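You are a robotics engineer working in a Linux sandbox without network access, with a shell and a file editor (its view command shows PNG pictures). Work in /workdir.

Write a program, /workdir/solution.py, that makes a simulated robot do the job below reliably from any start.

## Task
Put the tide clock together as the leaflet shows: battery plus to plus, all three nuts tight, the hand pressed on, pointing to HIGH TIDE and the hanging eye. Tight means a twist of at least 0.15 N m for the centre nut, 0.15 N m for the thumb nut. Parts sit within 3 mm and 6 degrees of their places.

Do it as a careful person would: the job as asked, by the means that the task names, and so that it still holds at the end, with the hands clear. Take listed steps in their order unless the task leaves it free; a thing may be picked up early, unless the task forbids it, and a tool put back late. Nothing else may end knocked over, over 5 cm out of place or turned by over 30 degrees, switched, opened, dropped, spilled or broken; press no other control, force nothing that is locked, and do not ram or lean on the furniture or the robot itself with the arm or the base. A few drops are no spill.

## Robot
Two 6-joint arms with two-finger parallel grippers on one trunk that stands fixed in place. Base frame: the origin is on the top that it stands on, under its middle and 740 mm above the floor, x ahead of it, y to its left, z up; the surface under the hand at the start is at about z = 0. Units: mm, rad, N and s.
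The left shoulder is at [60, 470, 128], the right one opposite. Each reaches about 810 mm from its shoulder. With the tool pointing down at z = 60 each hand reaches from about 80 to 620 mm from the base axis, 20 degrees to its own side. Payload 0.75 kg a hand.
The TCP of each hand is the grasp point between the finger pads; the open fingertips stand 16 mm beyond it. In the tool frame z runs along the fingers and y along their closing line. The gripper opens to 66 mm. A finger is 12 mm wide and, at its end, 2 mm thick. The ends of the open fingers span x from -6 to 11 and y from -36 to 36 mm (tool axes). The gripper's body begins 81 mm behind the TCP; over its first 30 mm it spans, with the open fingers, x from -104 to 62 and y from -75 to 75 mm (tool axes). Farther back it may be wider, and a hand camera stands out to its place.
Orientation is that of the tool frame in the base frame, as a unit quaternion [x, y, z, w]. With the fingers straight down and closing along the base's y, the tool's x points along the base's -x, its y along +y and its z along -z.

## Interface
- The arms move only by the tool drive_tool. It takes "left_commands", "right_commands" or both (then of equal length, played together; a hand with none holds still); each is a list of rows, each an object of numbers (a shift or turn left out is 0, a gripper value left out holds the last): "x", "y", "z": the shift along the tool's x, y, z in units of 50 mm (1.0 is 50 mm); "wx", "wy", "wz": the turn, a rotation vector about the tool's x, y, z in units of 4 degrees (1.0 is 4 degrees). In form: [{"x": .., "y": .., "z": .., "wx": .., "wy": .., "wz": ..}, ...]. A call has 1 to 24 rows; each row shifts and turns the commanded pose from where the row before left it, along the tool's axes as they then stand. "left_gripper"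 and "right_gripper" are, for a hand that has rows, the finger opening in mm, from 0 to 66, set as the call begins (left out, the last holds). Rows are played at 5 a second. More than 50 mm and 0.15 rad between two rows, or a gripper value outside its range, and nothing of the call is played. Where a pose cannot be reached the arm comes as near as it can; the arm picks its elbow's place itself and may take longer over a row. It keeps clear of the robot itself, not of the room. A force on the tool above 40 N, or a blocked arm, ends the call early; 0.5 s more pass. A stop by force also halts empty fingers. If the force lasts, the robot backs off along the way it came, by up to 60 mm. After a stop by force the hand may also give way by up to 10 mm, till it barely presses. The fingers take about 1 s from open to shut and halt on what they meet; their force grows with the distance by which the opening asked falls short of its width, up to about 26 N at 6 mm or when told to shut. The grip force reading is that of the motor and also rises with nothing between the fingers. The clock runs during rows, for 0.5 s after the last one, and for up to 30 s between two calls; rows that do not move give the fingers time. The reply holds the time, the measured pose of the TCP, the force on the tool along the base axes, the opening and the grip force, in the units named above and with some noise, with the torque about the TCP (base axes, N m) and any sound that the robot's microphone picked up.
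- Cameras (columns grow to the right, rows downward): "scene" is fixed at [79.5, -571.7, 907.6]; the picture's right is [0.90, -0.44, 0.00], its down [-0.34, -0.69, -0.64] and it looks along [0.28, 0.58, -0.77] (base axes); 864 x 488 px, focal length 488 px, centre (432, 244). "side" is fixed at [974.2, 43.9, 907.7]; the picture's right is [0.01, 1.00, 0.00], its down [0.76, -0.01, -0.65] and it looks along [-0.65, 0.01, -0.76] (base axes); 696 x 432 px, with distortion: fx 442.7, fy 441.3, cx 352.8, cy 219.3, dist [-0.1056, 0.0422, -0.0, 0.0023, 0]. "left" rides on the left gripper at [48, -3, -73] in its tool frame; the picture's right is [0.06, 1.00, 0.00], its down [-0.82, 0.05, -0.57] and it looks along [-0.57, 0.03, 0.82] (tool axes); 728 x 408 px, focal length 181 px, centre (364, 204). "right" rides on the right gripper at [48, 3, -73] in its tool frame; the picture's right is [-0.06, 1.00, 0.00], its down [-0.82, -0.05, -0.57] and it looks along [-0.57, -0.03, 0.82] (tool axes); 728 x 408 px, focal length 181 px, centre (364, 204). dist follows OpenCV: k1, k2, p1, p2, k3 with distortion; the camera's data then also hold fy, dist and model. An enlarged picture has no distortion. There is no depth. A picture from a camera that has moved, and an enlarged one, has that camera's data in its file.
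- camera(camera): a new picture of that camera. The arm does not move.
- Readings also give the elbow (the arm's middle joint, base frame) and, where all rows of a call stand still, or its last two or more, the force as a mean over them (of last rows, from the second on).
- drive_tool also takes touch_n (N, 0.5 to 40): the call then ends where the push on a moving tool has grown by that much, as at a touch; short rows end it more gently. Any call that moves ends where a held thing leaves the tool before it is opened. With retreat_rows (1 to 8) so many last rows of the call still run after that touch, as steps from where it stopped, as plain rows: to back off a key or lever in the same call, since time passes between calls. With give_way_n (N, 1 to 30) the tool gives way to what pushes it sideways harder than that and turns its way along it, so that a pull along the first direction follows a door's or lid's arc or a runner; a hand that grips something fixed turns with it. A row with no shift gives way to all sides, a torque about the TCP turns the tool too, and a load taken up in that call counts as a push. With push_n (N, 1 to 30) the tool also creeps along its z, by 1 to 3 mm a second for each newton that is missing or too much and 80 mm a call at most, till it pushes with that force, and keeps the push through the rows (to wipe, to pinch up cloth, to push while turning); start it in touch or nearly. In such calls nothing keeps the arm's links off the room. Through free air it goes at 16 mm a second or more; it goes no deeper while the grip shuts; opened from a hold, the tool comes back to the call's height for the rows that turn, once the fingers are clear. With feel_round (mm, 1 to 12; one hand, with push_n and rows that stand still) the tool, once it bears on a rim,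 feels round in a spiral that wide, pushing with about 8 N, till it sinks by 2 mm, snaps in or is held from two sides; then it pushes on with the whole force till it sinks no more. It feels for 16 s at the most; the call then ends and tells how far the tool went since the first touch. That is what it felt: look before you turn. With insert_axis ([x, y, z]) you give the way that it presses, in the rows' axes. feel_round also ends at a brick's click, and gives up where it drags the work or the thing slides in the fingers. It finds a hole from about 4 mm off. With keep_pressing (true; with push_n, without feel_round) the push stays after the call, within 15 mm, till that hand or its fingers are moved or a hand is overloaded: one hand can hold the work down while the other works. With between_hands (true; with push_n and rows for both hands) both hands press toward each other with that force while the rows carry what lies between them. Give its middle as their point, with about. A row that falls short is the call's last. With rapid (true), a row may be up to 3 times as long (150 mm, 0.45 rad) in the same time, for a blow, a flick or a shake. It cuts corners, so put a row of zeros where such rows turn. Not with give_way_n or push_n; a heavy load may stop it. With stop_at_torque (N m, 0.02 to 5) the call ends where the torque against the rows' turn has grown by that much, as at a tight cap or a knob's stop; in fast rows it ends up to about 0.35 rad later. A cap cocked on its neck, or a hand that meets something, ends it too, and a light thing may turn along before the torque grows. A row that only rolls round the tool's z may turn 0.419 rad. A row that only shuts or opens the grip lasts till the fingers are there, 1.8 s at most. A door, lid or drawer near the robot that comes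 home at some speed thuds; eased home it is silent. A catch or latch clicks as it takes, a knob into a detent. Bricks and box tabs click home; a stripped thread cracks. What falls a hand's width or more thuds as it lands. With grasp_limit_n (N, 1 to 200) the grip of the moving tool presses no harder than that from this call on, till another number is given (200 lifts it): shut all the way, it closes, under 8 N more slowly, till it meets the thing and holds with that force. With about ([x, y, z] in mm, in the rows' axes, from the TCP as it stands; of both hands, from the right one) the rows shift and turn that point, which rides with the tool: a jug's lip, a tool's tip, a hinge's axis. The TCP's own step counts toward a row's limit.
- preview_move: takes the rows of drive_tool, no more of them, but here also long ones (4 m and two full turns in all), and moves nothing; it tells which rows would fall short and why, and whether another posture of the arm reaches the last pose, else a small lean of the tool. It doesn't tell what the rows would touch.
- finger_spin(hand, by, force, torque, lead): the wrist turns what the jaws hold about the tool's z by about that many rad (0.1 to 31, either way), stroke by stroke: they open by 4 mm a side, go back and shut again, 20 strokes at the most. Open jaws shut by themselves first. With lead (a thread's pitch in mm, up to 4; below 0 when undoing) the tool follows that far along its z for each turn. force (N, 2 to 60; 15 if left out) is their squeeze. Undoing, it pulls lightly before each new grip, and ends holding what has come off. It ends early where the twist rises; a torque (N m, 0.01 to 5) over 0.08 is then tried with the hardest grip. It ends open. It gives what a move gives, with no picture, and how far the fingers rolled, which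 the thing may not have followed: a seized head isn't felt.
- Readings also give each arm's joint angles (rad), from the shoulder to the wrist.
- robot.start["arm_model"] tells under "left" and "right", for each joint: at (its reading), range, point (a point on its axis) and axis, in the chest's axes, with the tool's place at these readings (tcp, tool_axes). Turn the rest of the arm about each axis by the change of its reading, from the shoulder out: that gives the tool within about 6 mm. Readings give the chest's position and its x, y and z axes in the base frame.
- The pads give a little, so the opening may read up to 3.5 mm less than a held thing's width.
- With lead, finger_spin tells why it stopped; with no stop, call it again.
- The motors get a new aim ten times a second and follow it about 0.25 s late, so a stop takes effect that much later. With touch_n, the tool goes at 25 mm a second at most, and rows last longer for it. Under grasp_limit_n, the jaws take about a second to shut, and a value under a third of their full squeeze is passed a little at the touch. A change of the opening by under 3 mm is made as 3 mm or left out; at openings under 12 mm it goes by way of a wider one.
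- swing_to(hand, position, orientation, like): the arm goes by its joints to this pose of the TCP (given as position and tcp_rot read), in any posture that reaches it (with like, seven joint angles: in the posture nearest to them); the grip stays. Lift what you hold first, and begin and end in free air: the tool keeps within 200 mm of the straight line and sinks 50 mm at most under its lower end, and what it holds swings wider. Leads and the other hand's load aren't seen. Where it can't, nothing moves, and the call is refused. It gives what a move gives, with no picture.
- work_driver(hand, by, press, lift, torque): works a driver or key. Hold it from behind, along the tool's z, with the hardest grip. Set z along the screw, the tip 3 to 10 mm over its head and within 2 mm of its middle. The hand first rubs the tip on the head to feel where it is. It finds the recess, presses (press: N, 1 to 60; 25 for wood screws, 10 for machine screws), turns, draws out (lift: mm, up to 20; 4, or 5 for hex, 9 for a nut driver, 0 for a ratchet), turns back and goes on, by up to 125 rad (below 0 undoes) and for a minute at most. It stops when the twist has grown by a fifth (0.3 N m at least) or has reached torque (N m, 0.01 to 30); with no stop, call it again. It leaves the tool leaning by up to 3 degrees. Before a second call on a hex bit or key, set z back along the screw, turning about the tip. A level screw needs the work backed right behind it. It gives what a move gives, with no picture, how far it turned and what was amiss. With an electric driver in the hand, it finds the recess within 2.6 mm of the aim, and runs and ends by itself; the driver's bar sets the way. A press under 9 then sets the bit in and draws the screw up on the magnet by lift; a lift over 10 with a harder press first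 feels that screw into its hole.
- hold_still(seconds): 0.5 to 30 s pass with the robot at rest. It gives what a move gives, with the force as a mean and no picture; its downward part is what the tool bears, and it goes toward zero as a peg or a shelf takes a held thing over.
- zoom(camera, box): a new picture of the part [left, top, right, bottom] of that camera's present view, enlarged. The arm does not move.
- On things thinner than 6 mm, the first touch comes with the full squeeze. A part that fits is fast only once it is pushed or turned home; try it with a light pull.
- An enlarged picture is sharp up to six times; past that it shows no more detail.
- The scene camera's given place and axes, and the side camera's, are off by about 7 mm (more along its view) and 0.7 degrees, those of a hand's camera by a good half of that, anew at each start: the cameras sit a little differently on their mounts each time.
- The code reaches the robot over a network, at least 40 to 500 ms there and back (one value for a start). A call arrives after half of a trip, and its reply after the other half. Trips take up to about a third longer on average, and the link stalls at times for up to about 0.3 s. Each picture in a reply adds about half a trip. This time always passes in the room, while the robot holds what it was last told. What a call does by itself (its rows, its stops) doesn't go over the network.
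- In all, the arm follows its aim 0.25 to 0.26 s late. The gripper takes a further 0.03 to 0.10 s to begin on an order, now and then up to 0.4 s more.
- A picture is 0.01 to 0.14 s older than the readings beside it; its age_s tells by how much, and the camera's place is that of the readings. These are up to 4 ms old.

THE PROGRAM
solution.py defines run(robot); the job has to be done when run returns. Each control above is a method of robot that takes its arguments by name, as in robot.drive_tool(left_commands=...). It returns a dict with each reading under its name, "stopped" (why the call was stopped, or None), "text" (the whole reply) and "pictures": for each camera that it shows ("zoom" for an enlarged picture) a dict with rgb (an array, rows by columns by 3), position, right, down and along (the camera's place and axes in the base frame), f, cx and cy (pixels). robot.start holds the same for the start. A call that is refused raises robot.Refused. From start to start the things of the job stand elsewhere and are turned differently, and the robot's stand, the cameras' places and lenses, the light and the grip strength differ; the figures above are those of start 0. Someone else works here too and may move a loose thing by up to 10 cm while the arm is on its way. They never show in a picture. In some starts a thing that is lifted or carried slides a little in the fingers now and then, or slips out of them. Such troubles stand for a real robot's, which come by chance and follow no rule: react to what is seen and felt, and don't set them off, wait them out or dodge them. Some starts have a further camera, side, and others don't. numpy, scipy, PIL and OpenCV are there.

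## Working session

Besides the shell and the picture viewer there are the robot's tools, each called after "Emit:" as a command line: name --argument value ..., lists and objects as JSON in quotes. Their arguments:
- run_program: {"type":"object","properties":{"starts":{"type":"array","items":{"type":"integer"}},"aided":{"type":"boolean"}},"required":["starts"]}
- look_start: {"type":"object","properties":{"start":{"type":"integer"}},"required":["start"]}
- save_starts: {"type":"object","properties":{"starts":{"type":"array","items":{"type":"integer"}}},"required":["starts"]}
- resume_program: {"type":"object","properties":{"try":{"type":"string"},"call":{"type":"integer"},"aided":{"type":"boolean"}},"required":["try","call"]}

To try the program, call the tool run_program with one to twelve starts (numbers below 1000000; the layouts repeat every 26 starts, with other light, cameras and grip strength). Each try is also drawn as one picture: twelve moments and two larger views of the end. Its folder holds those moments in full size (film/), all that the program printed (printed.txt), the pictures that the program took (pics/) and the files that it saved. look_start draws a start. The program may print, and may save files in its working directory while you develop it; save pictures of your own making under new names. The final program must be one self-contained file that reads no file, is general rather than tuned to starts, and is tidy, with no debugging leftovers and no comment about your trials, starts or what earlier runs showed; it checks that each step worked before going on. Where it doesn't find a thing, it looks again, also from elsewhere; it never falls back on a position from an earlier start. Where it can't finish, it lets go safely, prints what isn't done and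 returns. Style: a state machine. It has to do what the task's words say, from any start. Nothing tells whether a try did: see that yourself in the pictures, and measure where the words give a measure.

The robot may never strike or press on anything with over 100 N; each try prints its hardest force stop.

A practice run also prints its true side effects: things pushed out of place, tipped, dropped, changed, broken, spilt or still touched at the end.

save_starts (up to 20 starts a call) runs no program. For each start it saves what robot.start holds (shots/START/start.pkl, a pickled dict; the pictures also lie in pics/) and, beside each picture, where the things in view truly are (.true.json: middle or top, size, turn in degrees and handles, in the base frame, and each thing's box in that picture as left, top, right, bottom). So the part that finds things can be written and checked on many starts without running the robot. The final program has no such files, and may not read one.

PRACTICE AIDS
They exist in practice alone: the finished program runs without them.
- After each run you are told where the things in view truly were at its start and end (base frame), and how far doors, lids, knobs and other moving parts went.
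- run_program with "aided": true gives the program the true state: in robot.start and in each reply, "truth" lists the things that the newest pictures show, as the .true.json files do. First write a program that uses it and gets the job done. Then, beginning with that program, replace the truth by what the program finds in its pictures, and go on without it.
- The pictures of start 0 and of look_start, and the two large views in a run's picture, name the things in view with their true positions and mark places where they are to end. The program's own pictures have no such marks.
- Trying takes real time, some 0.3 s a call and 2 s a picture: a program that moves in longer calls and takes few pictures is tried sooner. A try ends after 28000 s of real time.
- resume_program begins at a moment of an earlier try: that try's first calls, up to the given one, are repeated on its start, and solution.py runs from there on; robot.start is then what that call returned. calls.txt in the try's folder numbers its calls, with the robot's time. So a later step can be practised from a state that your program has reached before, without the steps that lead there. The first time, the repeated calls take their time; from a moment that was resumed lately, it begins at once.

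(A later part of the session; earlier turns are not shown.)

```bash
cd /workdir && cat src/d_parts.py src/d_search.py
```

```text
# ------------------------------------------------------------------- parts

def pointing_down(p, yaw=0.0, lean=0.0):
    """A tool pose; the camera looks along `yaw`, and `lean` raises the fingers that way."""
    return upright(p, yaw) @ DOWN @ spin(Y, -lean)


def angles(count):
    return np.arange(count) * 2 * np.pi / count


def ring(radius, z, arc=(0, 360), count=16):
    a = np.linspace(*arc, count, endpoint=False) * DEG
    return np.c_[radius * np.cos(a), radius * np.sin(a), 0 * a + z]


def grid(xs, ys, zs):
    return np.array([(x, y, z) for x in xs for y in ys for z in zs], float)


class Thing:
    """Something on the table. Its pose T is None while it is unknown or in a hand."""

    def __init__(self, name, shape, extent, T=None):
        self.name, self.shape, self.extent, self.T = name, shape, extent, T


class Grasp:
    """The tool's pose in the part's frame, and the width that the fingers close on."""

    def __init__(self, T, width, lean=0.0):
        self.T, self.width, self.lean, self.cost = T, width, lean, 5 * abs(lean)


def pinch(point, yaw, lean, width, rest=np.eye(4), ahead=2.0):
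    """The grasp with the fingertips at a point of the part, `ahead` mm off the wrist's axis."""
    tips = pointing_down(np.add(point, 5 * abs(np.sin(lean)) * Z), yaw, lean)
    return Grasp(rest @ tips @ shift(-ahead, 0, -16), width, lean)


class Part(Thing):
    """A thing that can be recognised: by its edges, and by patches of colour.

    `face` is the middle of the side seen from above, `level` its usual height
    over the table, and `attitudes` are the ways in which the part may lie.
    """

    def __init__(self, name, shape, extent, face, level, attitudes, patches, grasps=(), seats=(),
                 entry=0.0, guides=ring(1, 0, count=2), perch=2.5, crown=None, pitch=0.0, thread=0.0):
        super().__init__(name, shape, extent)
        self.face, self.level, self.attitudes, self.patches = np.array(face, float), level, attitudes, patches
        self.grasps, self.seats, self.entry, self.guides = grasps, seats, entry, guides
        self.perch, self.crown, self.pitch, self.thread = perch, crown, pitch, thread
        self.in_hand, self.seat, self.fast, self.mounted = None, None, False, False
        self.failed_grasps = []
        self.is_nut = pitch > 0

    @property
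    def spot(self):
        return apply(self.T, self.face)

    def lying(self, spot, yaw):
        """The part's pose when it lies flat on the ground at a spot."""
        T = self.attitudes[0] @ shift(*-self.face)
        lowest = min(apply(T, self.shape.points)[:, 2].min(), T[2, 3])
        return upright(spot - lowest * Z, yaw) @ T

    def at_rest(self, T):
        """A fitted pose cleared of its noise: the roll of a lying cylinder, a slight tilt."""
        flat = self.attitudes[0]
        if abs(flat[2, 2]) < 0.5:
            T = max((T @ spin(Z, a) for a in angles(180)), key=lambda U: (U @ inv(flat))[2, 2])
        if tilt_of(T @ inv(flat)) > 5 * DEG:
            return T
        return upright(apply(T, self.face), yaw_of(T @ inv(flat))) @ flat @ shift(*-self.face)


LEANS = np.radians([0, 10, -10, 20, -20, 32, -32])
FLAT = [spin(Z, a) for a in angles(36)]
MOVEMENT_TOP = BACK_TOP + 20
PIN_TOP = BACK_TOP + 50


def make_board():
    def border(out):
        return np.r_[grid([-130 - out, 130 + out], range(-120, 121, 40), [BOARD_TOP]),
                     grid(range(-120, 121, 40), [-135 - out, 135 + out], [BOARD_TOP])]

    return Part("board", board_shape(), 190, (0, 0, BOARD_TOP), BOARD_TOP, [spin(Z, a) for a in angles(120)[:60]],
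                [("-table", border(-14)), ("table", border(9))])


def make_leaflet():
    return Part("leaflet", leaflet_shape(), 380, (0, 0, 0), 0, [spin(Z, a * DEG) for a in range(-30, 31, 2)],
                [("-table", grid([12, 30], range(-195, 196, 30), [0])), ("table", grid([-8], range(-195, 196, 30), [0])),
                 *(("table", grid([0, 10, 20], [y], [0])) for y in (-236, 236))])


def make_back():
    return Part("back", back_shape(), 105, (0, 0, BACK_TOP), BACK_TOP, FLAT,
                [("wood", ring(73, BACK_TOP)), ("-wood", ring(98, BACK_TOP)), ("-table", ring(8, 7) + 89 * X)])


def make_battery():
    rest = spin(Y, -np.pi / 2)
    return Part("battery", battery_shape(), 27, (0, 0, 0), 12, [T @ inv(rest) for T in FLAT],
                [("blue", grid([0], [-3, 3], range(-21, 8, 7))), ("red", grid([0], [-3, 3], [16, 21]))],
                [pinch((x, 0, -4), yaw, lean, 14, rest) for x in (0, -18, 18) for yaw in angles(2) for lean in LEANS],
                [upright((-29, 0, 29), -np.pi / 2) @ inv(rest)], 10, grid([0], [0], [-18, 18]), perch=8.5, crown=7)


def make_movement():
    return Part("movement", movement_shape(), 52, (9, 0, 19.5), 25, FLAT,
                [("dark", grid([-8, 9, 26], [-17, 17], [19.5])), ("warm", ring(2.5, 33, count=8)),
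                 *(("grey", ring(18.5, 19.5, (a, a + 90), 4) + 9 * X) for a in range(0, 360, 90))],
                [pinch((9, 0, 9.5), yaw, lean, 44) for yaw in angles(4) for lean in LEANS],
                [shift(z=BACK_TOP)], 5, ring(22, 0, count=4) + 9 * X)


def make_dial():
    return Part("dial", dial_shape(), 51, (0, 0, 3.2), 21, FLAT,
                [("blue", np.r_[ring(36, 3.2, (20, 85), 6), ring(36, 3.2, (-20, -85), 6)]),
                 ("warm", ring(36, 3.2, (100, 270))), ("light", ring(17, 3.2)), ("red", grid([40, 43], [0], [3.2]))],
                [pinch((0, 0, 5), yaw + np.pi / 8, lean, 19.8) for yaw in angles(8) for lean in LEANS],
                [shift(z=MOVEMENT_TOP)], PIN_TOP - MOVEMENT_TOP)


def make_nut(name, radius, height, bore, tint, place, tip, pitch):
    tilts = [np.eye(4)] + [spin(Z, a) @ spin(Y, tilt * DEG) for tilt in (24, 45) for a in angles(8)]
    return Part(name, nut_shape(radius, height, bore), 19, (0, 0, height), height + 4, tilts,
                [(tint, ring(8, height)), ("-table", ring(8, height))],
                [pinch((0, 0, 3.5), yaw, lean, 2 * radius, ahead=1) for yaw in angles(24) for lean in LEANS],
                [upright(place, a) for a in angles(24)], tip - place[2], perch=12.8, pitch=pitch, thread=6.7)


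def make_hand():
    return Part("hand", hand_shape(), 41, (0, 0, 1.8), 7, [spin(Z, a) for a in angles(48)],
                [("red", grid([-13, 12, 17, 22, 27], [0], [1.8])), ("red", ring(3, 5, count=6)),
                 ("-red", grid([17, 22, 27], [-7, 7], [1.8])), ("-blue", ring(13, 1.8))],
                [pinch((0, 0, 2.5), yaw, lean, 14) for yaw in angles(2) for lean in LEANS],
                [shift(z=61)], PIN_TOP - 61, perch=5.5, crown=11)


def make_rim():
    walls = [a + half for a in np.radians([0, 25, -25, 50, -50]) for half in angles(2)]
    return Part("rim", rim_shape(), 88, (0, 0, 38), 45, FLAT[:18],
                [("brass", ring(52.7, 38, count=24)), ("warm", grid([-6, 6], [-72, -62, 62, 72], [38])),
                 ("-brass", ring(15, 38))],
                [pinch((52.7 * np.cos(a), 52.7 * np.sin(a), 26), a + np.pi / 2 + half, lean, 3.5)
                 for a in walls for half in angles(2) for lean in LEANS],
                [upright(BACK_TOP * Z, a) for a in angles(2)], STUD_TOP - POST_TOP,
                grid([0], [-STUD_Y, STUD_Y], [30]))


def make_parts():
    """The loose parts in the leaflet's order."""
    return [make_battery(), make_movement(), make_dial(),
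            make_nut("centre nut", 10.95, 11, 4.33, "grey", (0, 0, MOVEMENT_TOP + 11), PIN_TOP, 1.25),
            make_hand(), make_rim(),
            *(make_nut("thumb nut", 11.47, 13, 3.32, "warm", (0, y, POST_TOP + 8), STUD_TOP, 1.0)
              for y in (-STUD_Y, STUD_Y))]


# ------------------------------------------------------- recognising things

TABLE_LOW, TABLE_HIGH = np.array([-30, -620]), np.array([700, 740])


def ramp(x, a, b):
    return np.clip((x - a) / (b - a), 0, 1)


def tint(name, rgb, level):
    """How well colours, from 0 to 1, answer to a name; `level` is the table's brightness."""
    if name[0] == "-":
        return 1 - tint(name[1:], rgb, level)
    r, g, b = np.moveaxis(np.log(rgb + 8), -1, 0)
    red, yellow, light = r - g, g - b, rgb[..., 1] / level
    return {"table": lambda: ramp(yellow - red, 0.06, 0.13) * ramp(red, 0.06, 0.01) * ramp(light, 1.75, 1.5),
            "grey": lambda: ramp(abs(yellow - red), 0.2, 0.1) * ramp(abs(red + yellow - 0.1), 0.4, 0.25),
            "red": lambda: ramp(red - yellow, 0.15, 0.4),
            "blue": lambda: ramp(red + yellow, 0, -0.15),
            "warm": lambda: np.maximum(ramp(red + yellow, 0.22, 0.42) * ramp(yellow, 0.12, 0.24), ramp(r, 5.4, 5.5)),
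            "brass": lambda: np.maximum(ramp(yellow - red, 0.15, 0.3) * ramp(yellow, 0.22, 0.35), ramp(g, 5.4, 5.5)),
            "wood": lambda: ramp(red, 0.17, 0.28) * ramp(abs(yellow - red), 0.3, 0.17),
            "dark": lambda: ramp(light, 1.05, 0.65),
            "light": lambda: ramp(light, 0.85, 1.15)}[name]()


def table_level(view):
    rgb = view.smooth[::6, ::6].reshape(-1, 3)
    green = rgb[tint("table", rgb, 255) > 0.5, 1]
    return np.median(np.r_[green[green > 50], np.full(100, 120.0)])


class TopView:
    """A view redrawn as seen from above, true to scale at one height. Rows run along x."""

    def __init__(self, view, level, cell, low=None, high=None):
        if low is None:
            corners = view.on_level(grid([0, 1], [0, 1], [0])[:, :2] * view.size, level)[:, :2]
            low, high = (np.clip(c, TABLE_LOW, TABLE_HIGH) for c in (corners.min(0), corners.max(0)))
        x, y = np.meshgrid(*(np.arange(a, b + cell, cell) for a, b in zip(low, high)), indexing="ij")
        self.points = np.dstack([x, y, 0 * x + level])
        pixels = view.project(self.points).astype(np.float32)
        blur = 0.4 * cell * view.f / max(view.T[2, 3] - level, 60)
        source = cv2.GaussianBlur(view.smooth, (0, 0), blur) if blur > 0.8 else view.smooth
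        self.rgb = cv2.remap(source, pixels, None, cv2.INTER_LINEAR, borderMode=cv2.BORDER_REPLICATE)
        u, v = np.meshgrid(*(np.arange(0, n, 8) for n in view.size))
        clear = view.shows(view.on_level(np.c_[u.ravel(), v.ravel()], level), border=-1).reshape(u.shape)
        self.shown = cv2.remap(clear.astype(np.float32), pixels / 8, None, cv2.INTER_LINEAR) > 0.99

    def edges(self, directions=8):
        """For each direction across an edge, how clearly such an edge passes near each cell."""
        gx, gy = (cv2.Sobel(self.rgb, cv2.CV_32F, *order, scale=1 / 8) for order in ((0, 1), (1, 0)))
        xx, yy, xy = ((a * b).sum(2) for a, b in ((gx, gx), (gy, gy), (gx, gy)))
        power = xx + yy + 1e-6
        clear = self.shown * power / (power + 12)
        return [cv2.dilate(clear * ramp(((xx - yy) * np.cos(a) + 2 * xy * np.sin(a)) / power, 0.55, 0.9),
                           np.ones((2, 2))) for a in angles(directions)]


def likely_poses(view, part, count):
    """Where the part's outline and colours match best: (score, [poses]) for each place."""
    cell = max(1.25, part.extent / 60)
    top, level = TopView(view, part.level, cell), table_level(view)
    pad = int(part.extent * 1.2 / cell) + 2
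    layers = top.edges() + [np.where(top.shown, tint(name, top.rgb, level), 0.25) for name, _ in part.patches]
    layers = np.pad(np.array(layers, np.float32), ((0, 0), (pad, pad), (pad, pad)))

    def probes(attitude):
        T = attitude @ shift(*-part.face)
        points, tangents = part.shape.seen_from(apply(inv(T), 1e4 * Z))
        near = np.abs((points - part.face) @ part.attitudes[0][2, :3]) < 6
        some = np.flatnonzero(near)[np.linspace(0, near.sum() - 1, 48).astype(int)]
        along = tangents[some] @ T[:2, :3].T
        direction = np.round(np.arctan2(along[:, 0], -along[:, 1]) * 8 / np.pi).astype(int) % 8
        groups = [(direction, points[some])] + [(np.full(len(p), 8 + i), p) for i, (_, p) in enumerate(part.patches)]
        return [np.c_[layer, np.round(apply(T, p)[:, :2] / cell).astype(int) + pad] @ strides for layer, p in groups]

    def scores(cells, templates):
        return np.array([np.prod([flat[cells[:, None] + group].mean(1) + 0.1 for group in groups], axis=0)
                         for groups in templates])

    flat, strides = layers.ravel(), np.array(layers.strides) // 4
    templates = [probes(attitude) for attitude in part.attitudes]
    rng = np.random.default_rng(0)
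    blend = [rng.choice(np.concatenate(group), 64) for group in zip(*templates)]
    rough = top.shown[::2, ::2].astype(np.float32)
    rough[rough > 0] = scores(2 * np.argwhere(rough) @ strides[1:], [blend])[0]
    peaks = np.argwhere((rough > 0) & (rough == cv2.dilate(rough, np.ones((5, 5)))))
    peaks = 2 * peaks[np.argsort(-rough[tuple(peaks.T)])[:40]]
    around = np.argwhere(np.ones((9, 9))) - 4
    places = np.clip((peaks[:, None] + around).reshape(-1, 2), 0, np.array(top.shown.shape) - 1)
    if top.shown.sum() < 12000:
        places = np.argwhere(top.shown)
    table = scores(places @ strides[1:], templates)
    found = []
    while len(found) < count and table.size and table.max() > 0:
        near = norm(places - places[table.max(0).argmax()], axis=1) < 8
        ranks = np.argsort(-table[:, near].max(1))[:5]
        spots = top.points[tuple(places[near][table[ranks][:, near].argmax(1)].T)]
        found.append((table.max(), [shift(*p) @ part.attitudes[i] @ shift(*-part.face) for i, p in zip(ranks, spots)]))
        table[:, near] = 0
    return found


def colour_match(views, part, T):
    """How well the part's patches show their colours, from 0 to 1."""
    marks = []
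    for name, patch in part.patches:
        points = apply(T, patch)
        seen = [tint(name, v.sample(v.project(points)), table_level(v))[v.shows(points)] for v in views]
        marks.append((np.concatenate(seen).sum() + 0.25) / (sum(map(len, seen)) + 0.5))
    return np.prod(ramp(np.array(marks), -0.15, 0.6))


def jittered(T, mm, degrees, count=6):
    """T and some poses around it, for a fit to start from."""
    steps = np.random.default_rng(int(10 * mm)).normal(size=(count, 6)) * np.repeat([mm, degrees * DEG], 3)
    return [T] + [nudge(T, step) for step in steps]


def merit(views, part, found):
    """How well edges and colours bear a fit out.

    Nuts mirror their surroundings, so close up their edges decide; but seen
    edge-on, their circles would fit any straight line.
    """
    edges, colours = found.count / (found.count / max(found.share, 1e-3) + 15), colour_match(views, part, found.T)
    if part.is_nut:
        facing = max(found.T[:3, 2] @ unit(view.T[:3, 3] - found.T[:3, 3]) for view in views)
        return edges * ramp(facing, 0.1, 0.3) * (0.9 + 0.1 * colours if len(views) > 1 else colours)
    return edges * colours


def best_fit(views, part, guesses, prior=spread(8, 12)):
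    """The best fit from any of the guesses, and its merit."""
    fits = [fit(views, part.shape, guess, prior, max(4, part.extent / 12)) for guess in guesses]
    marks = [merit(views, part, found) for found in fits]
    return fits[np.argmax(marks)], max(marks)


def close_fit(views, part, guess):
    """The part in close views: from the guess, from wherever it shows, and from poses around the best."""
    guesses = [guess] + [T for view in views for _, poses in likely_poses(view, part, 1) for T in poses]
    found, mark = best_fit(views, part, guesses)
    if part.is_nut:
        middle = apply(found.T, part.face / 2)
        guesses = [shift(*middle) @ attitude @ shift(*-part.face / 2) for attitude in part.attitudes]
        found, mark = best_fit(views, part, [found.T] + guesses)
    for mm, degrees in ((2.5, 6), (1.2, 2)):
        found, mark = best_fit(views, part, jittered(found.T, mm, degrees))
    return found, mark


def candidates(views, part, count=6):
    """Poses at which the views may show the part, the best first, with their marks."""
    places = [(score, view, poses) for view in views for score, poses in likely_poses(view, part, 4)]
    places.sort(key=lambda place: -place[0])
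    found = []
    for score, view, poses in places[:count]:
        if score > 0.3 * places[0][0]:
            f, mark = best_fit([view], part, poses, spread(4, 8))
            found.append((mark * score ** 0.25, f.T))
    found.sort(key=lambda entry: -entry[0])
    return [(mark, T) for i, (mark, T) in enumerate(found)
            if all(norm((apply(T, part.face) - apply(U, part.face))[:2]) > 16 for _, U in found[:i])]
```

```bash
cd /workdir && cat src/b_vision.py; cat dev/harness.py dev/hooks.py mk.sh lg.sh dev/ed.py
```

```text
# ------------------------------------------------------ fitting shapes to pictures

class Solid:
    """A convex body that hides edges: half spaces, a round wall, a bore."""

    def __init__(self, planes, centre=(0, 0), radius=None, bore=None):
        self.planes = np.array(planes, float)
        self.centre, self.radius, self.bore = np.array(centre, float), radius, bore

    def distance(self, points):
        d = (points @ self.planes[:, :3].T - self.planes[:, 3]).max(1)
        if self.radius:
            r = norm(points[:, :2] - self.centre, axis=1)
            d = np.maximum(d, np.maximum(r - self.radius, self.bore - r) if self.bore else r - self.radius)
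        return d

    def _chord(self, start, way, radius):
        (x, y), (dx, dy) = (start[:, :2] - self.centre).T, way[:, :2].T
        a, b = dx * dx + dy * dy + 1e-12, x * dx + y * dy
        root = np.sqrt(np.maximum(b * b - a * (x * x + y * y - radius ** 2), 0))
        return (-b - root) / a, (-b + root) / a

    def hides(self, points, eye, skin=0.08):
        way, normals = eye - points, self.planes[:, :3]
        room = self.planes[:, 3:] - skin - normals @ points.T
        rate = normals @ way.T
        t = room / np.where(np.abs(rate) < 1e-9, 1e-9, rate)
        enter = np.where(rate <= -1e-9, t, 0).max(0).clip(0)
        leave = np.where(rate > -1e-9, t, 1).min(0).clip(max=1)
        if self.radius:
            a, b = self._chord(points, way, self.radius - skin)
            enter, leave = np.maximum(enter, a), np.minimum(leave, b)
        hidden = leave > enter
        if self.bore:
            a, b = self._chord(points, way, self.bore + skin)
            hidden &= (enter < a) | (leave > b)
        return hidden


class Shape:
    """The edges of a part as sample points with tangents, its solids, and shapes mounted on it."""

    def __init__(self, spacing):
        self.spacing, self.solids, self.riders = spacing, [], []
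        self.points, self.tangents = np.zeros((0, 3)), np.zeros((0, 3))
        self.flanks, self.traced = np.zeros((0, 4)), []

    def carry(self, riders):
        self.riders, self.traced = riders, []

    def _steps(self, length):
        n = max(2, int(length / self.spacing))
        return (np.arange(n) + 0.5) / n

    def _add(self, points, tangents):
        self.points = np.r_[self.points, points]
        self.tangents = np.r_[self.tangents, tangents]

    def line(self, a, b):
        a, b = np.array(a, float), np.array(b, float)
        t = self._steps(norm(b - a))
        self._add(a + np.outer(t, b - a), np.tile(unit(b - a), (len(t), 1)))

    def outline(self, corners, z):
        for a, b in zip(corners, corners[1:]):
            self.line((*a, z), (*b, z))

    def rectangle(self, x0, x1, y0, y1, z):
        self.outline([(x0, y0), (x1, y0), (x1, y1), (x0, y1), (x0, y0)], z)

    def circle(self, radius, z, centre=(0, 0), arc=(0, 2 * np.pi)):
        a = arc[0] + (arc[1] - arc[0]) * self._steps(radius * (arc[1] - arc[0]))
        c, s = np.cos(a), np.sin(a)
        self._add(np.c_[centre[0] + radius * c, centre[1] + radius * s, 0 * a + z],
                  np.c_[-s, c, 0 * a])

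    def flank(self, radius, z0, z1, centre=(0, 0)):
        """The two outlines of an upright cylinder, which follow the viewer."""
        z = z0 + (z1 - z0) * self._steps(z1 - z0)
        for r in (radius, -radius):
            self.flanks = np.r_[self.flanks, np.c_[np.tile(centre, (len(z), 1)), z, 0 * z + r]]

    def cylinder(self, radius, z0, z1, centre=(0, 0), bore=None):
        self.solids.append(Solid([(0, 0, 1, z1), (0, 0, -1, -z0)], centre, radius, bore))

    def drum(self, radius, z0, z1, centre=(0, 0)):
        """A cylinder with all its edges."""
        self.cylinder(radius, z0, z1, centre)
        self.flank(radius, z0, z1, centre)
        for z in (z0, z1):
            self.circle(radius, z, centre)

    def box(self, x0, x1, y0, y1, z0, z1):
        self.solids.append(Solid(np.c_[np.r_[np.eye(3), -np.eye(3)], [x1, y1, z1, -x0, -y0, -z0]]))

    def prism(self, corners, z0, z1):
        """A plate with all its level edges; the corners go counter-clockwise."""
        corners = np.array([*corners, corners[0]], float)
        normals = unit(np.diff(corners, axis=0)[:, ::-1] * [1, -1])
        sides = [(*normal, 0, normal @ corner) for normal, corner in zip(normals, corners)]
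        self.solids.append(Solid([(0, 0, 1, z1), (0, 0, -1, -z0), *sides]))
        for z in (z0, z1):
            self.outline(corners, z)

    def distance(self, points):
        return np.min([solid.distance(points) for solid in self.solids]
                      + [shape.distance(apply(inv(T), points)) for shape, T in self.riders], axis=0)

    def hides(self, points, eye, skin=0.08, but=None):
        hidden = np.zeros(len(points), bool)
        for solid in self.solids:
            hidden |= solid.hides(points, eye, skin)
        for i, (shape, T) in enumerate(self.riders):
            if i != but:
                hidden |= shape.hides(apply(inv(T), points), apply(inv(T), eye), min(skin, -0.7))
        return hidden

    def seen_from(self, eye):
        """The points and tangents of the edges that an eye can see."""
        for earlier, edges in self.traced:
            if norm(eye - earlier) < 0.025 * norm(eye):
                return edges
        self.traced = [(eye, self._trace(eye))] + self.traced[:20]
        return self.traced[0][1]

    def _trace(self, eye):
        axis, r = self.flanks[:, :3], self.flanks[:, 3:]
        way = (eye - axis) * [1, 1, 0]
        sine = np.clip(r / (norm(way, axis=1, keepdims=True) + 1e-9), -1, 1)
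        way = unit(way + 1e-9 * X)
        rims = axis + r * (way * sine + np.cross(Z, way) * np.sqrt(1 - sine ** 2))
        rims = rims[np.abs(sine[:, 0]) < 0.8]
        points = np.r_[self.points, rims]
        tangents = np.r_[self.tangents, np.tile(Z, (len(rims), 1))]
        shown = ~self.hides(points, eye)
        points, tangents = points[shown], tangents[shown]
        for i, (shape, T) in enumerate(self.riders):
            edges, along = shape.seen_from(apply(inv(T), eye))
            shown = ~self.hides(apply(T, edges), eye, but=i)
            points, tangents = np.r_[points, apply(T, edges)[shown]], np.r_[tangents, along[shown] @ T[:3, :3].T]
        return points, tangents


class View:
    """A picture, the pose of its camera, and the things that stand in its way."""

    def __init__(self, picture):
        self.rgb = np.ascontiguousarray(picture["rgb"], np.uint8)
        axes = np.array([picture[k] for k in ("right", "down", "along")], float).T
        self.T = pose(Rotation.from_matrix(axes).as_matrix(), picture["position"])
        self.f = float(picture["f"])
        self.centre = np.array([picture["cx"], picture["cy"]], float) - 0.5
        self.size = np.array(self.rgb.shape[1::-1])
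        self.smooth = cv2.GaussianBlur(self.rgb.astype(np.float32), (0, 0), 0.8)
        self.screens = []

    def project(self, points):
        c = apply(inv(self.T), points)
        return self.f * c[..., :2] / np.maximum(c[..., 2:], 1e-3) + self.centre

    def ray(self, pixels):
        d = (np.asarray(pixels, float) - self.centre) / self.f
        return unit(d @ self.T[:3, :2].T + self.T[:3, 2])

    def on_level(self, pixels, z):
        d = self.ray(pixels)
        return self.T[:3, 3] + d * (z - self.T[2, 3]) / np.minimum(d[..., 2:], -1e-3)

    def shows(self, points, border=3):
        uv = self.project(points)
        shown = np.all((uv > border) & (uv < self.size - 1 - border), axis=1)
        for shape, T, margin in self.screens:
            local = inv(T)
            shown &= ~shape.hides(apply(local, points), apply(local, self.T[:3, 3]), -margin)
        return shown

    def sample(self, pixels):
        grid = np.asarray(pixels, np.float32)
        flat = cv2.remap(self.smooth, grid.reshape(len(grid), -1, 2), None, cv2.INTER_LINEAR,
                         borderMode=cv2.BORDER_REPLICATE)
        return flat.reshape(*grid.shape[:-1], 3)

    def edge_strength(self, pixels, normals, reach):
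        """Contrast across the model's edge, at each pixel step along its normals."""
        along = normals[:, ::-1] * [1, -1]
        steps = np.arange(-reach - 2, reach + 3)[None, :, None, None]
        lanes = np.array([-1.5, 0, 1.5])[None, None, :, None]
        strip = self.sample(pixels[:, None, None] + steps * normals[:, None, None]
                            + lanes * along[:, None, None])
        mean = strip.mean(2)
        across = norm(mean[:, 2:] - mean[:, :-2], axis=2) / 2
        askew = norm(strip[:, 1:-1, 2] - strip[:, 1:-1, 0], axis=2) / 3
        return across, askew


class Fit:
    """A fitted pose, how firmly the picture holds it, and the share of edges found."""

    def __init__(self, T, information=np.zeros((6, 6)), share=0.0, count=0):
        self.T, self.information, self.share, self.count = T, information, share, count


def spread(mm, degrees):
    """Information matrix of a pose known to so many mm and degrees, in its own axes."""
    return np.diag(np.r_[np.ones(3) * mm, np.ones(3) * degrees * DEG] ** -2.0)


def match_edges(view, shape, T, reach_mm):
    """For each visible model point, the picture's three best edges across it."""
    points, tangents = shape.seen_from(apply(inv(T), view.T[:3, 3]))
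    shown = view.shows(apply(T, points))
    points, tangents = points[shown], tangents[shown]
    if len(points) < 8:
        return None
    uv = view.project(apply(T, points))
    normals = unit(view.project(apply(T, points + 0.01 * tangents)) - uv + 1e-12)[:, ::-1] * [1, -1]
    scale = view.f / np.median(apply(inv(view.T) @ T, points)[:, 2])
    reach = int(np.clip(reach_mm * scale, 3, 60))
    strength, askew = view.edge_strength(uv, normals, reach)
    before, here, after = strength[:, :-2], strength[:, 1:-1], strength[:, 2:]
    peak = (here >= before) & (here > after) & (here > 1.2) & (askew[:, 1:-1] < 0.5 * here + 0.3)
    offsets = np.arange(-reach, reach + 1) + (before - after) / (2 * (before - 2 * here + after) - 1e-6)
    order = np.argsort(-here * peak, axis=1)[:, :3]
    power = np.take_along_axis(here * peak, order, 1)
    offsets = np.where(power > 0, np.take_along_axis(offsets, order, 1), 0)
    weights = np.sqrt(power / (power[:, :1] + 1e-6)) * power / (power + 3)
    return points, normals, (uv * normals).sum(1)[:, None] + offsets, weights, scale


def pixel_rates(view, T, points, normals):
    """How far each edge point moves across itself for a nudge of the part."""
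    local = inv(view.T) @ T
    c = apply(local, points)
    g = np.c_[normals, -(normals * c[:, :2]).sum(1) / c[:, 2]] * view.f / c[:, 2:] @ local[:3, :3]
    return np.c_[g, np.cross(points, g)]


def fit(views, shape, guess, prior, reach=3.0, expected=None):
    """Pull a shape onto the edges in the views, narrowing the search from `reach` mm."""
    T, expected = guess, guess if expected is None else expected
    for stage in np.geomspace(reach, 0.3, 2 + int(1.6 * np.log2(reach / 0.3))):
        matches = [(v, *m) for v in views if (m := match_edges(v, shape, T, stage))]
        if not matches:
            return Fit(guess)
        for _ in range(4):
            rates, misses, trust, found = [], [], [], []
            for view, points, normals, places, weights, scale in matches:
                gaps = places - (view.project(apply(T, points)) * normals).sum(1)[:, None]
                width = max(0.4 * stage * scale, 0.7)
                votes = weights / (1 + (gaps / width) ** 2) ** 2
                best = np.arange(len(gaps)), votes.argmax(1)
                rates.append(pixel_rates(view, T, points, normals))
                misses.append(gaps[best])
                trust.append(votes[best] / (2 * width) ** 2)
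                found.append((weights[best] > 0.15) & (np.abs(gaps[best]) < 1.5 * width))
            J, r, w, found = (np.concatenate(a) for a in (rates, misses, trust, found))
            information = J.T @ (J * w[:, None])
            T = nudge(T, np.linalg.solve(information + prior, J.T @ (w * r) + prior @ between(T, expected)))
    return Fit(T, information, found.mean(), int(found.sum()))


# ======================= dev harness =======================
import pickle as _pk,os as _os,time as _time,json as _json,sys as _sys,traceback as _tb,io as _io
np.set_printoptions(precision=2,suppress=True,linewidth=220);cv2.setNumThreads(1)
Shape.traced=[];Shape.__getstate__=lambda s:{**s.__dict__,"traced":[]}
_out=None;_H={}
def log(*a): print(f"[{_H['r'].n} {_H['r'].t:.0f}]",*a,file=_out)
D6=np.array([1,1,1,1/DEG,1/DEG,1/DEG])
def P(T): return None if T is None else np.r_[T[:3,3],yaw_of(T)/DEG,tilt_of(T)/DEG]
class _R:
    def __init__(s,r): s.r=r;s.start=r.start;s.Refused=r.Refused;s.n=0;s.t=0;s.truth=[];s.last=r.start
    def __getattr__(s,n):
        def f(**k):
            s.n+=1;r=getattr(s.r,n)(**k);s.t=r.get('t',s.t)
            if r.get('truth'): s.truth=r['truth']
            if 'left_position' in r: s.last=r
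            ex={a:b for a,b in r.items() if not a.startswith(('left_','right_','chest')) and a not in('t','text','pictures','truth') and b and 'joints allow' not in a and 'stops so' not in a and not a.startswith('stopped in')}
            if ex and n!='zoom': log('   <',n,str(ex).replace('; the commanded pose is now the measured one','').replace('tool went since the first touch','went'))
            return r
        return f
def truth(name): return [[round(x) for x in (*t['centre'],t.get('yaw'))] for t in _H['r'].truth if name in t['name'] and 'board' not in t['name']]
def _overlay(view,items):
    im=view.rgb[...,::-1].copy()
    for k,(shape,T) in enumerate(items):
        Q,_=shape.seen_from(apply(inv(T),view.T[:3,3]));Q=apply(T,Q)
        for u in view.project(Q[view.shows(Q)]): cv2.circle(im,(int(u[0]*16),int(u[1]*16)),9,[(0,255,0),(255,0,255)][k%2],-1,cv2.LINE_AA,4)
    return im
def snap(tag,views,items):
    _os.makedirs('o',exist_ok=True)
    for v in views: cv2.imwrite(f"o/{v.n:04d}_{tag.replace(' ','')}.jpg",_overlay(v,items),[1,92])
class _Pk(_pk.Pickler):
    def persistent_id(s,o):
        if isinstance(o,_R): return ('robot',)
        if isinstance(o,type) and globals().get(o.__name__) is o and o.__module__==Job.__module__: return ('class',o.__name__)
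        if isinstance(o,State): return ('state',o.name)
        if isinstance(o,View): return ('view',{k:v for k,v in o.__dict__.items() if k not in('rgb','smooth')})
class _Up(_pk.Unpickler):
    def persistent_load(s,i):
        if i[0]=='robot': return _H.get('r')
        if i[0]=='class': return globals()[i[1]]
        if i[0]=='state': return State.__members__.get(i[1],State.CHECK)
        v=View.__new__(View);v.__dict__=i[1];v.rgb=cv2.imread(v.file)[...,::-1].copy();v.smooth=cv2.GaussianBlur(v.rgb.astype(np.float32),(0,0),.8);return v
def dump(o,path):
    _os.makedirs(_os.path.dirname(path),exist_ok=True)
    with open(path,'wb') as f: _Pk(f).dump(o)
def undump(path): return _Up(open(path,'rb')).load()
def hook(owner,name,after=None,before=None):
    old=getattr(owner,name) if owner else globals()[name]
    def new(*a,**k):
        if before: before(*a,**k)
        r=old(*a,**k)
        if after: after(r,*a,**k)
        return r
    setattr(owner,name,new) if owner else globals().__setitem__(name,new)
def _pic(v,arm,box):
    v.n=_H['r'].n;_os.makedirs('v',exist_ok=True);v.file=_os.path.abspath(f'v/{v.n:04d}.png');cv2.imwrite(v.file,v.rgb[...,::-1]);_H['views']=_H.get('views',[])[-1:]+[v]
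def refresh(job):
    b=job.bench
    for old,new in zip([b.back,b.leaflet,*b.boards,*b.parts],[make_back(),make_leaflet(),make_board(),make_board(),*make_parts()]):
        keep={k:old.__dict__[k] for k in('T','in_hand','mounted','seat','fast','failed_grasps') if k in old.__dict__};old.__class__=new.__class__;old.__dict__={**old.__dict__,**new.__dict__,**keep}
    for p in b.parts:
        if p.seat is not None: p.seat=pose(p.seat,p.seats[0][:3,3])
    b.back.shape.carry([(p.shape,p.seat) for p in b.parts if p.mounted])
    fresh=Job(_H['r'])
    for a,f in((job,fresh),(b,fresh.bench),*zip(b.arms,fresh.bench.arms)):
        for k,v in f.__dict__.items(): a.__dict__.setdefault(k,v)
RESUME=None;STOP=lambda job:False;EXPERIMENT=None
def run(robot):
    global _out
    _out=open('out.txt','w',1);r=_H['r']=_R(robot);hook(Arm,'picture',_pic);hooks()
    if RESUME:
        job=undump(RESUME);r.n=int(_os.path.basename(RESUME).split('_')[0]);refresh(job)
        for a in job.bench.arms: q=a.q;a.note(robot.start);log('resume dq',(a.q-q)*1e3)
    else: job=Job(r)
    _H['job']=job
    try:
        if EXPERIMENT: EXPERIMENT(job)
        while job.state is not State.END:
            name=job.part.name.replace(' ','') if job.part else ''
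            log('=====',job.state.name,name,f'cpu {_time.process_time():.0f}');dump(job,f'ck/{r.n}_{job.state.name}_{name}.pkl')
            if STOP(job): break
            job.step()
    except Exception:
        log(_tb.format_exc());print(_tb.format_exc()[-600:])
    print('calls',r.n,'t',round(r.t),job.state.name,job.part and job.part.name)
def hooks():
    J=lambda:_H['job']
    hook(None,'fit_errors',lambda r,arm,f,S,*a: len(S)>=9 and not dump((arm.side,f,S,r[0],arm.errors),f'd/calib_{arm.side}.pkl') and log('calib',arm.side,P(r[0]),r[1],arm.errors/ERROR_SIZES))
    hook(None,'candidates',lambda r,v,p,*a: log('cand',p.name,[(round(float(m),2),apply(T,p.face).round().tolist()) for m,T in r[:3]]))
    def rel(b,p,T): s=b.nearest_seat(p,T);return between(b.back.T@pose(p=s[:3,3]),T@pose(s.T))*D6
    def insp(T,b,p,g):
        V=_H['views'];log('inspect',p.name,P(T),'marks',np.array(_H['marks'][-2:]),truth(p.name),*(('off',rel(b,p,T),truth('back')) if T is not None and len(p.seats) and b.offset(p,T)[0]<15 else ()));snap('insp'+p.name,V,[(p.shape,g if T is None else T)]);dump((V,p.name,g,T),f"d/{V[0].n}_insp.pkl")
    hook(None,'best_fit',lambda r,*a:_H.__setitem__('marks',_H.get('marks',[])[-5:]+[r[1]]))
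    hook(Bench,'inspect',insp)
    def gl(ok,b,arm,t,*a):
        V=_H['views'][-1:];f=fit(V,t.shape,t.T,spread(.1,.1),.5);log('glance',t.name,ok,round(f.share,2),f.count,*((apply(inv(b.back.T),t.T[:3,3]),truth(t.name),truth('dial'),truth('back')) if J().state.name=='SCREW' and t.is_nut else (between(_H['gT'],t.T)*D6,)));snap('gl'+t.name,V,[(t.shape,t.T)]);dump((V,t.name,_H['gT'],t.T),f"d/{V[0].n}_gl.pkl")
    hook(Bench,'glance',gl,lambda b,arm,t,*a:_H.__setitem__('gT',t.T))
    def wl(ok,b,arm):
        V=_H['views'][-1:];p=arm.held;f=fit(V,p.shape,V[0].tool@p.in_hand,spread(.1,.1),.5);log('load',p.name,round(f.share,2),'change',between(_H['ih'],p.in_hand)*D6,'vs plan',between(np.eye(4),p.in_hand@J().plan.grasp.T)*D6,'w',arm.opening);snap('load'+p.name,V,[(p.shape,V[0].tool@p.in_hand)]);dump((V,p.name,_H['ih'],p.in_hand),f"d/{V[0].n}_load.pkl")
    hook(Bench,'watch_load',wl,lambda b,arm:_H.__setitem__('ih',arm.held.in_hand))
    hook(Arm,'descend',lambda r,a,T,*x,**k: log('descend',a.side,between(T@shift(z=16),a.tool@shift(z=16))*D6,'F',a.force))
    hook(Job,'plan_pick',lambda r,j: log('plan',j.part.name,'relay' if j.part.seat is None else 'direct',round(float(j.plan.cost),2),j.plan.arm.side,'lean',round(j.plan.grasp.lean/DEG),j.plan.opening,P(j.plan.place)))
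    def off(a):
        p=a.held;b=J().bench;return ('off',rel(b,p,a.tool@p.in_hand)) if p and p.seat is not None else ('tip',apply(inv(b.back.T)@a.tool,(0,0,16)))
    _H['off']=off
    for nm in('bear','roll','twist'): hook(Arm,nm,lambda r,a,*x,nm=nm,**k: log(nm,*[round(float(v),2) for v in x if np.isscalar(v)],*off(a),'F',a.force,'Mz',a.torque[2],'lag',round((a.aim-a.q)[5]*1e3),'w',a.opening,r or ''))
    hook(Arm,'sink',None,lambda a,T:log('  stage0',*off(a),a.force))
    hook(Arm,'grip',lambda r,a,o,*x,**k: log('grip',round(o),a.opening))
    hook(Arm,'drive',lambda r,a,*x,**k: _sys._getframe(2).f_code.co_name in('sink','bear') and log('  stage',_sys._getframe(2).f_code.co_name,*off(a),a.force))
    class T2(Trouble):
        def __init__(s,m): super().__init__(m[:90]);log('TROUBLE',m[:150])
    globals()['Trouble']=T2
#!/bin/bash
# mk.sh [python lines appended]
cd /workdir; cat src/*.py dev/harness.py dev/hooks.py > solution.py; for a in "$@"; do if [ -f "$a" ]; then cat "$a"; else echo "$a"; fi >> solution.py; done; python3 -c "exec(open('solution.py').read()); make_parts()"
#!/bin/bash
# lg.sh run pattern [from [to]]
grep -E "$2" /workdir/runs/$1/out.txt | sed 's/  */ /g; s/\[ /[/g; s/ \]/]/g' | awk -F'[][ ]' -v a=${3:-0} -v b=${4:-99999} '$2+0>=a && $2+0<=b || $1!=""' | cut -c1-${W:-220}
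def sub(p,a,b):
    s=open(p).read();assert a in s,(p,a);open(p,'w').write(s.replace(a,b))
def cut(p,a,b,new):
    s=open(p).read();i=s.index(a);j=s.index(b,i) if b else len(s);open(p,'w').write(s[:i]+new+s[j:])
GEO,VIS,SHP,PAR,SEA,ARM,CAL,BEN,JOB=('src/'+n+'.py' for n in 'a_geometry b_vision c_shapes d_parts d_search e_arm f_calib g_bench h_job'.split())
```

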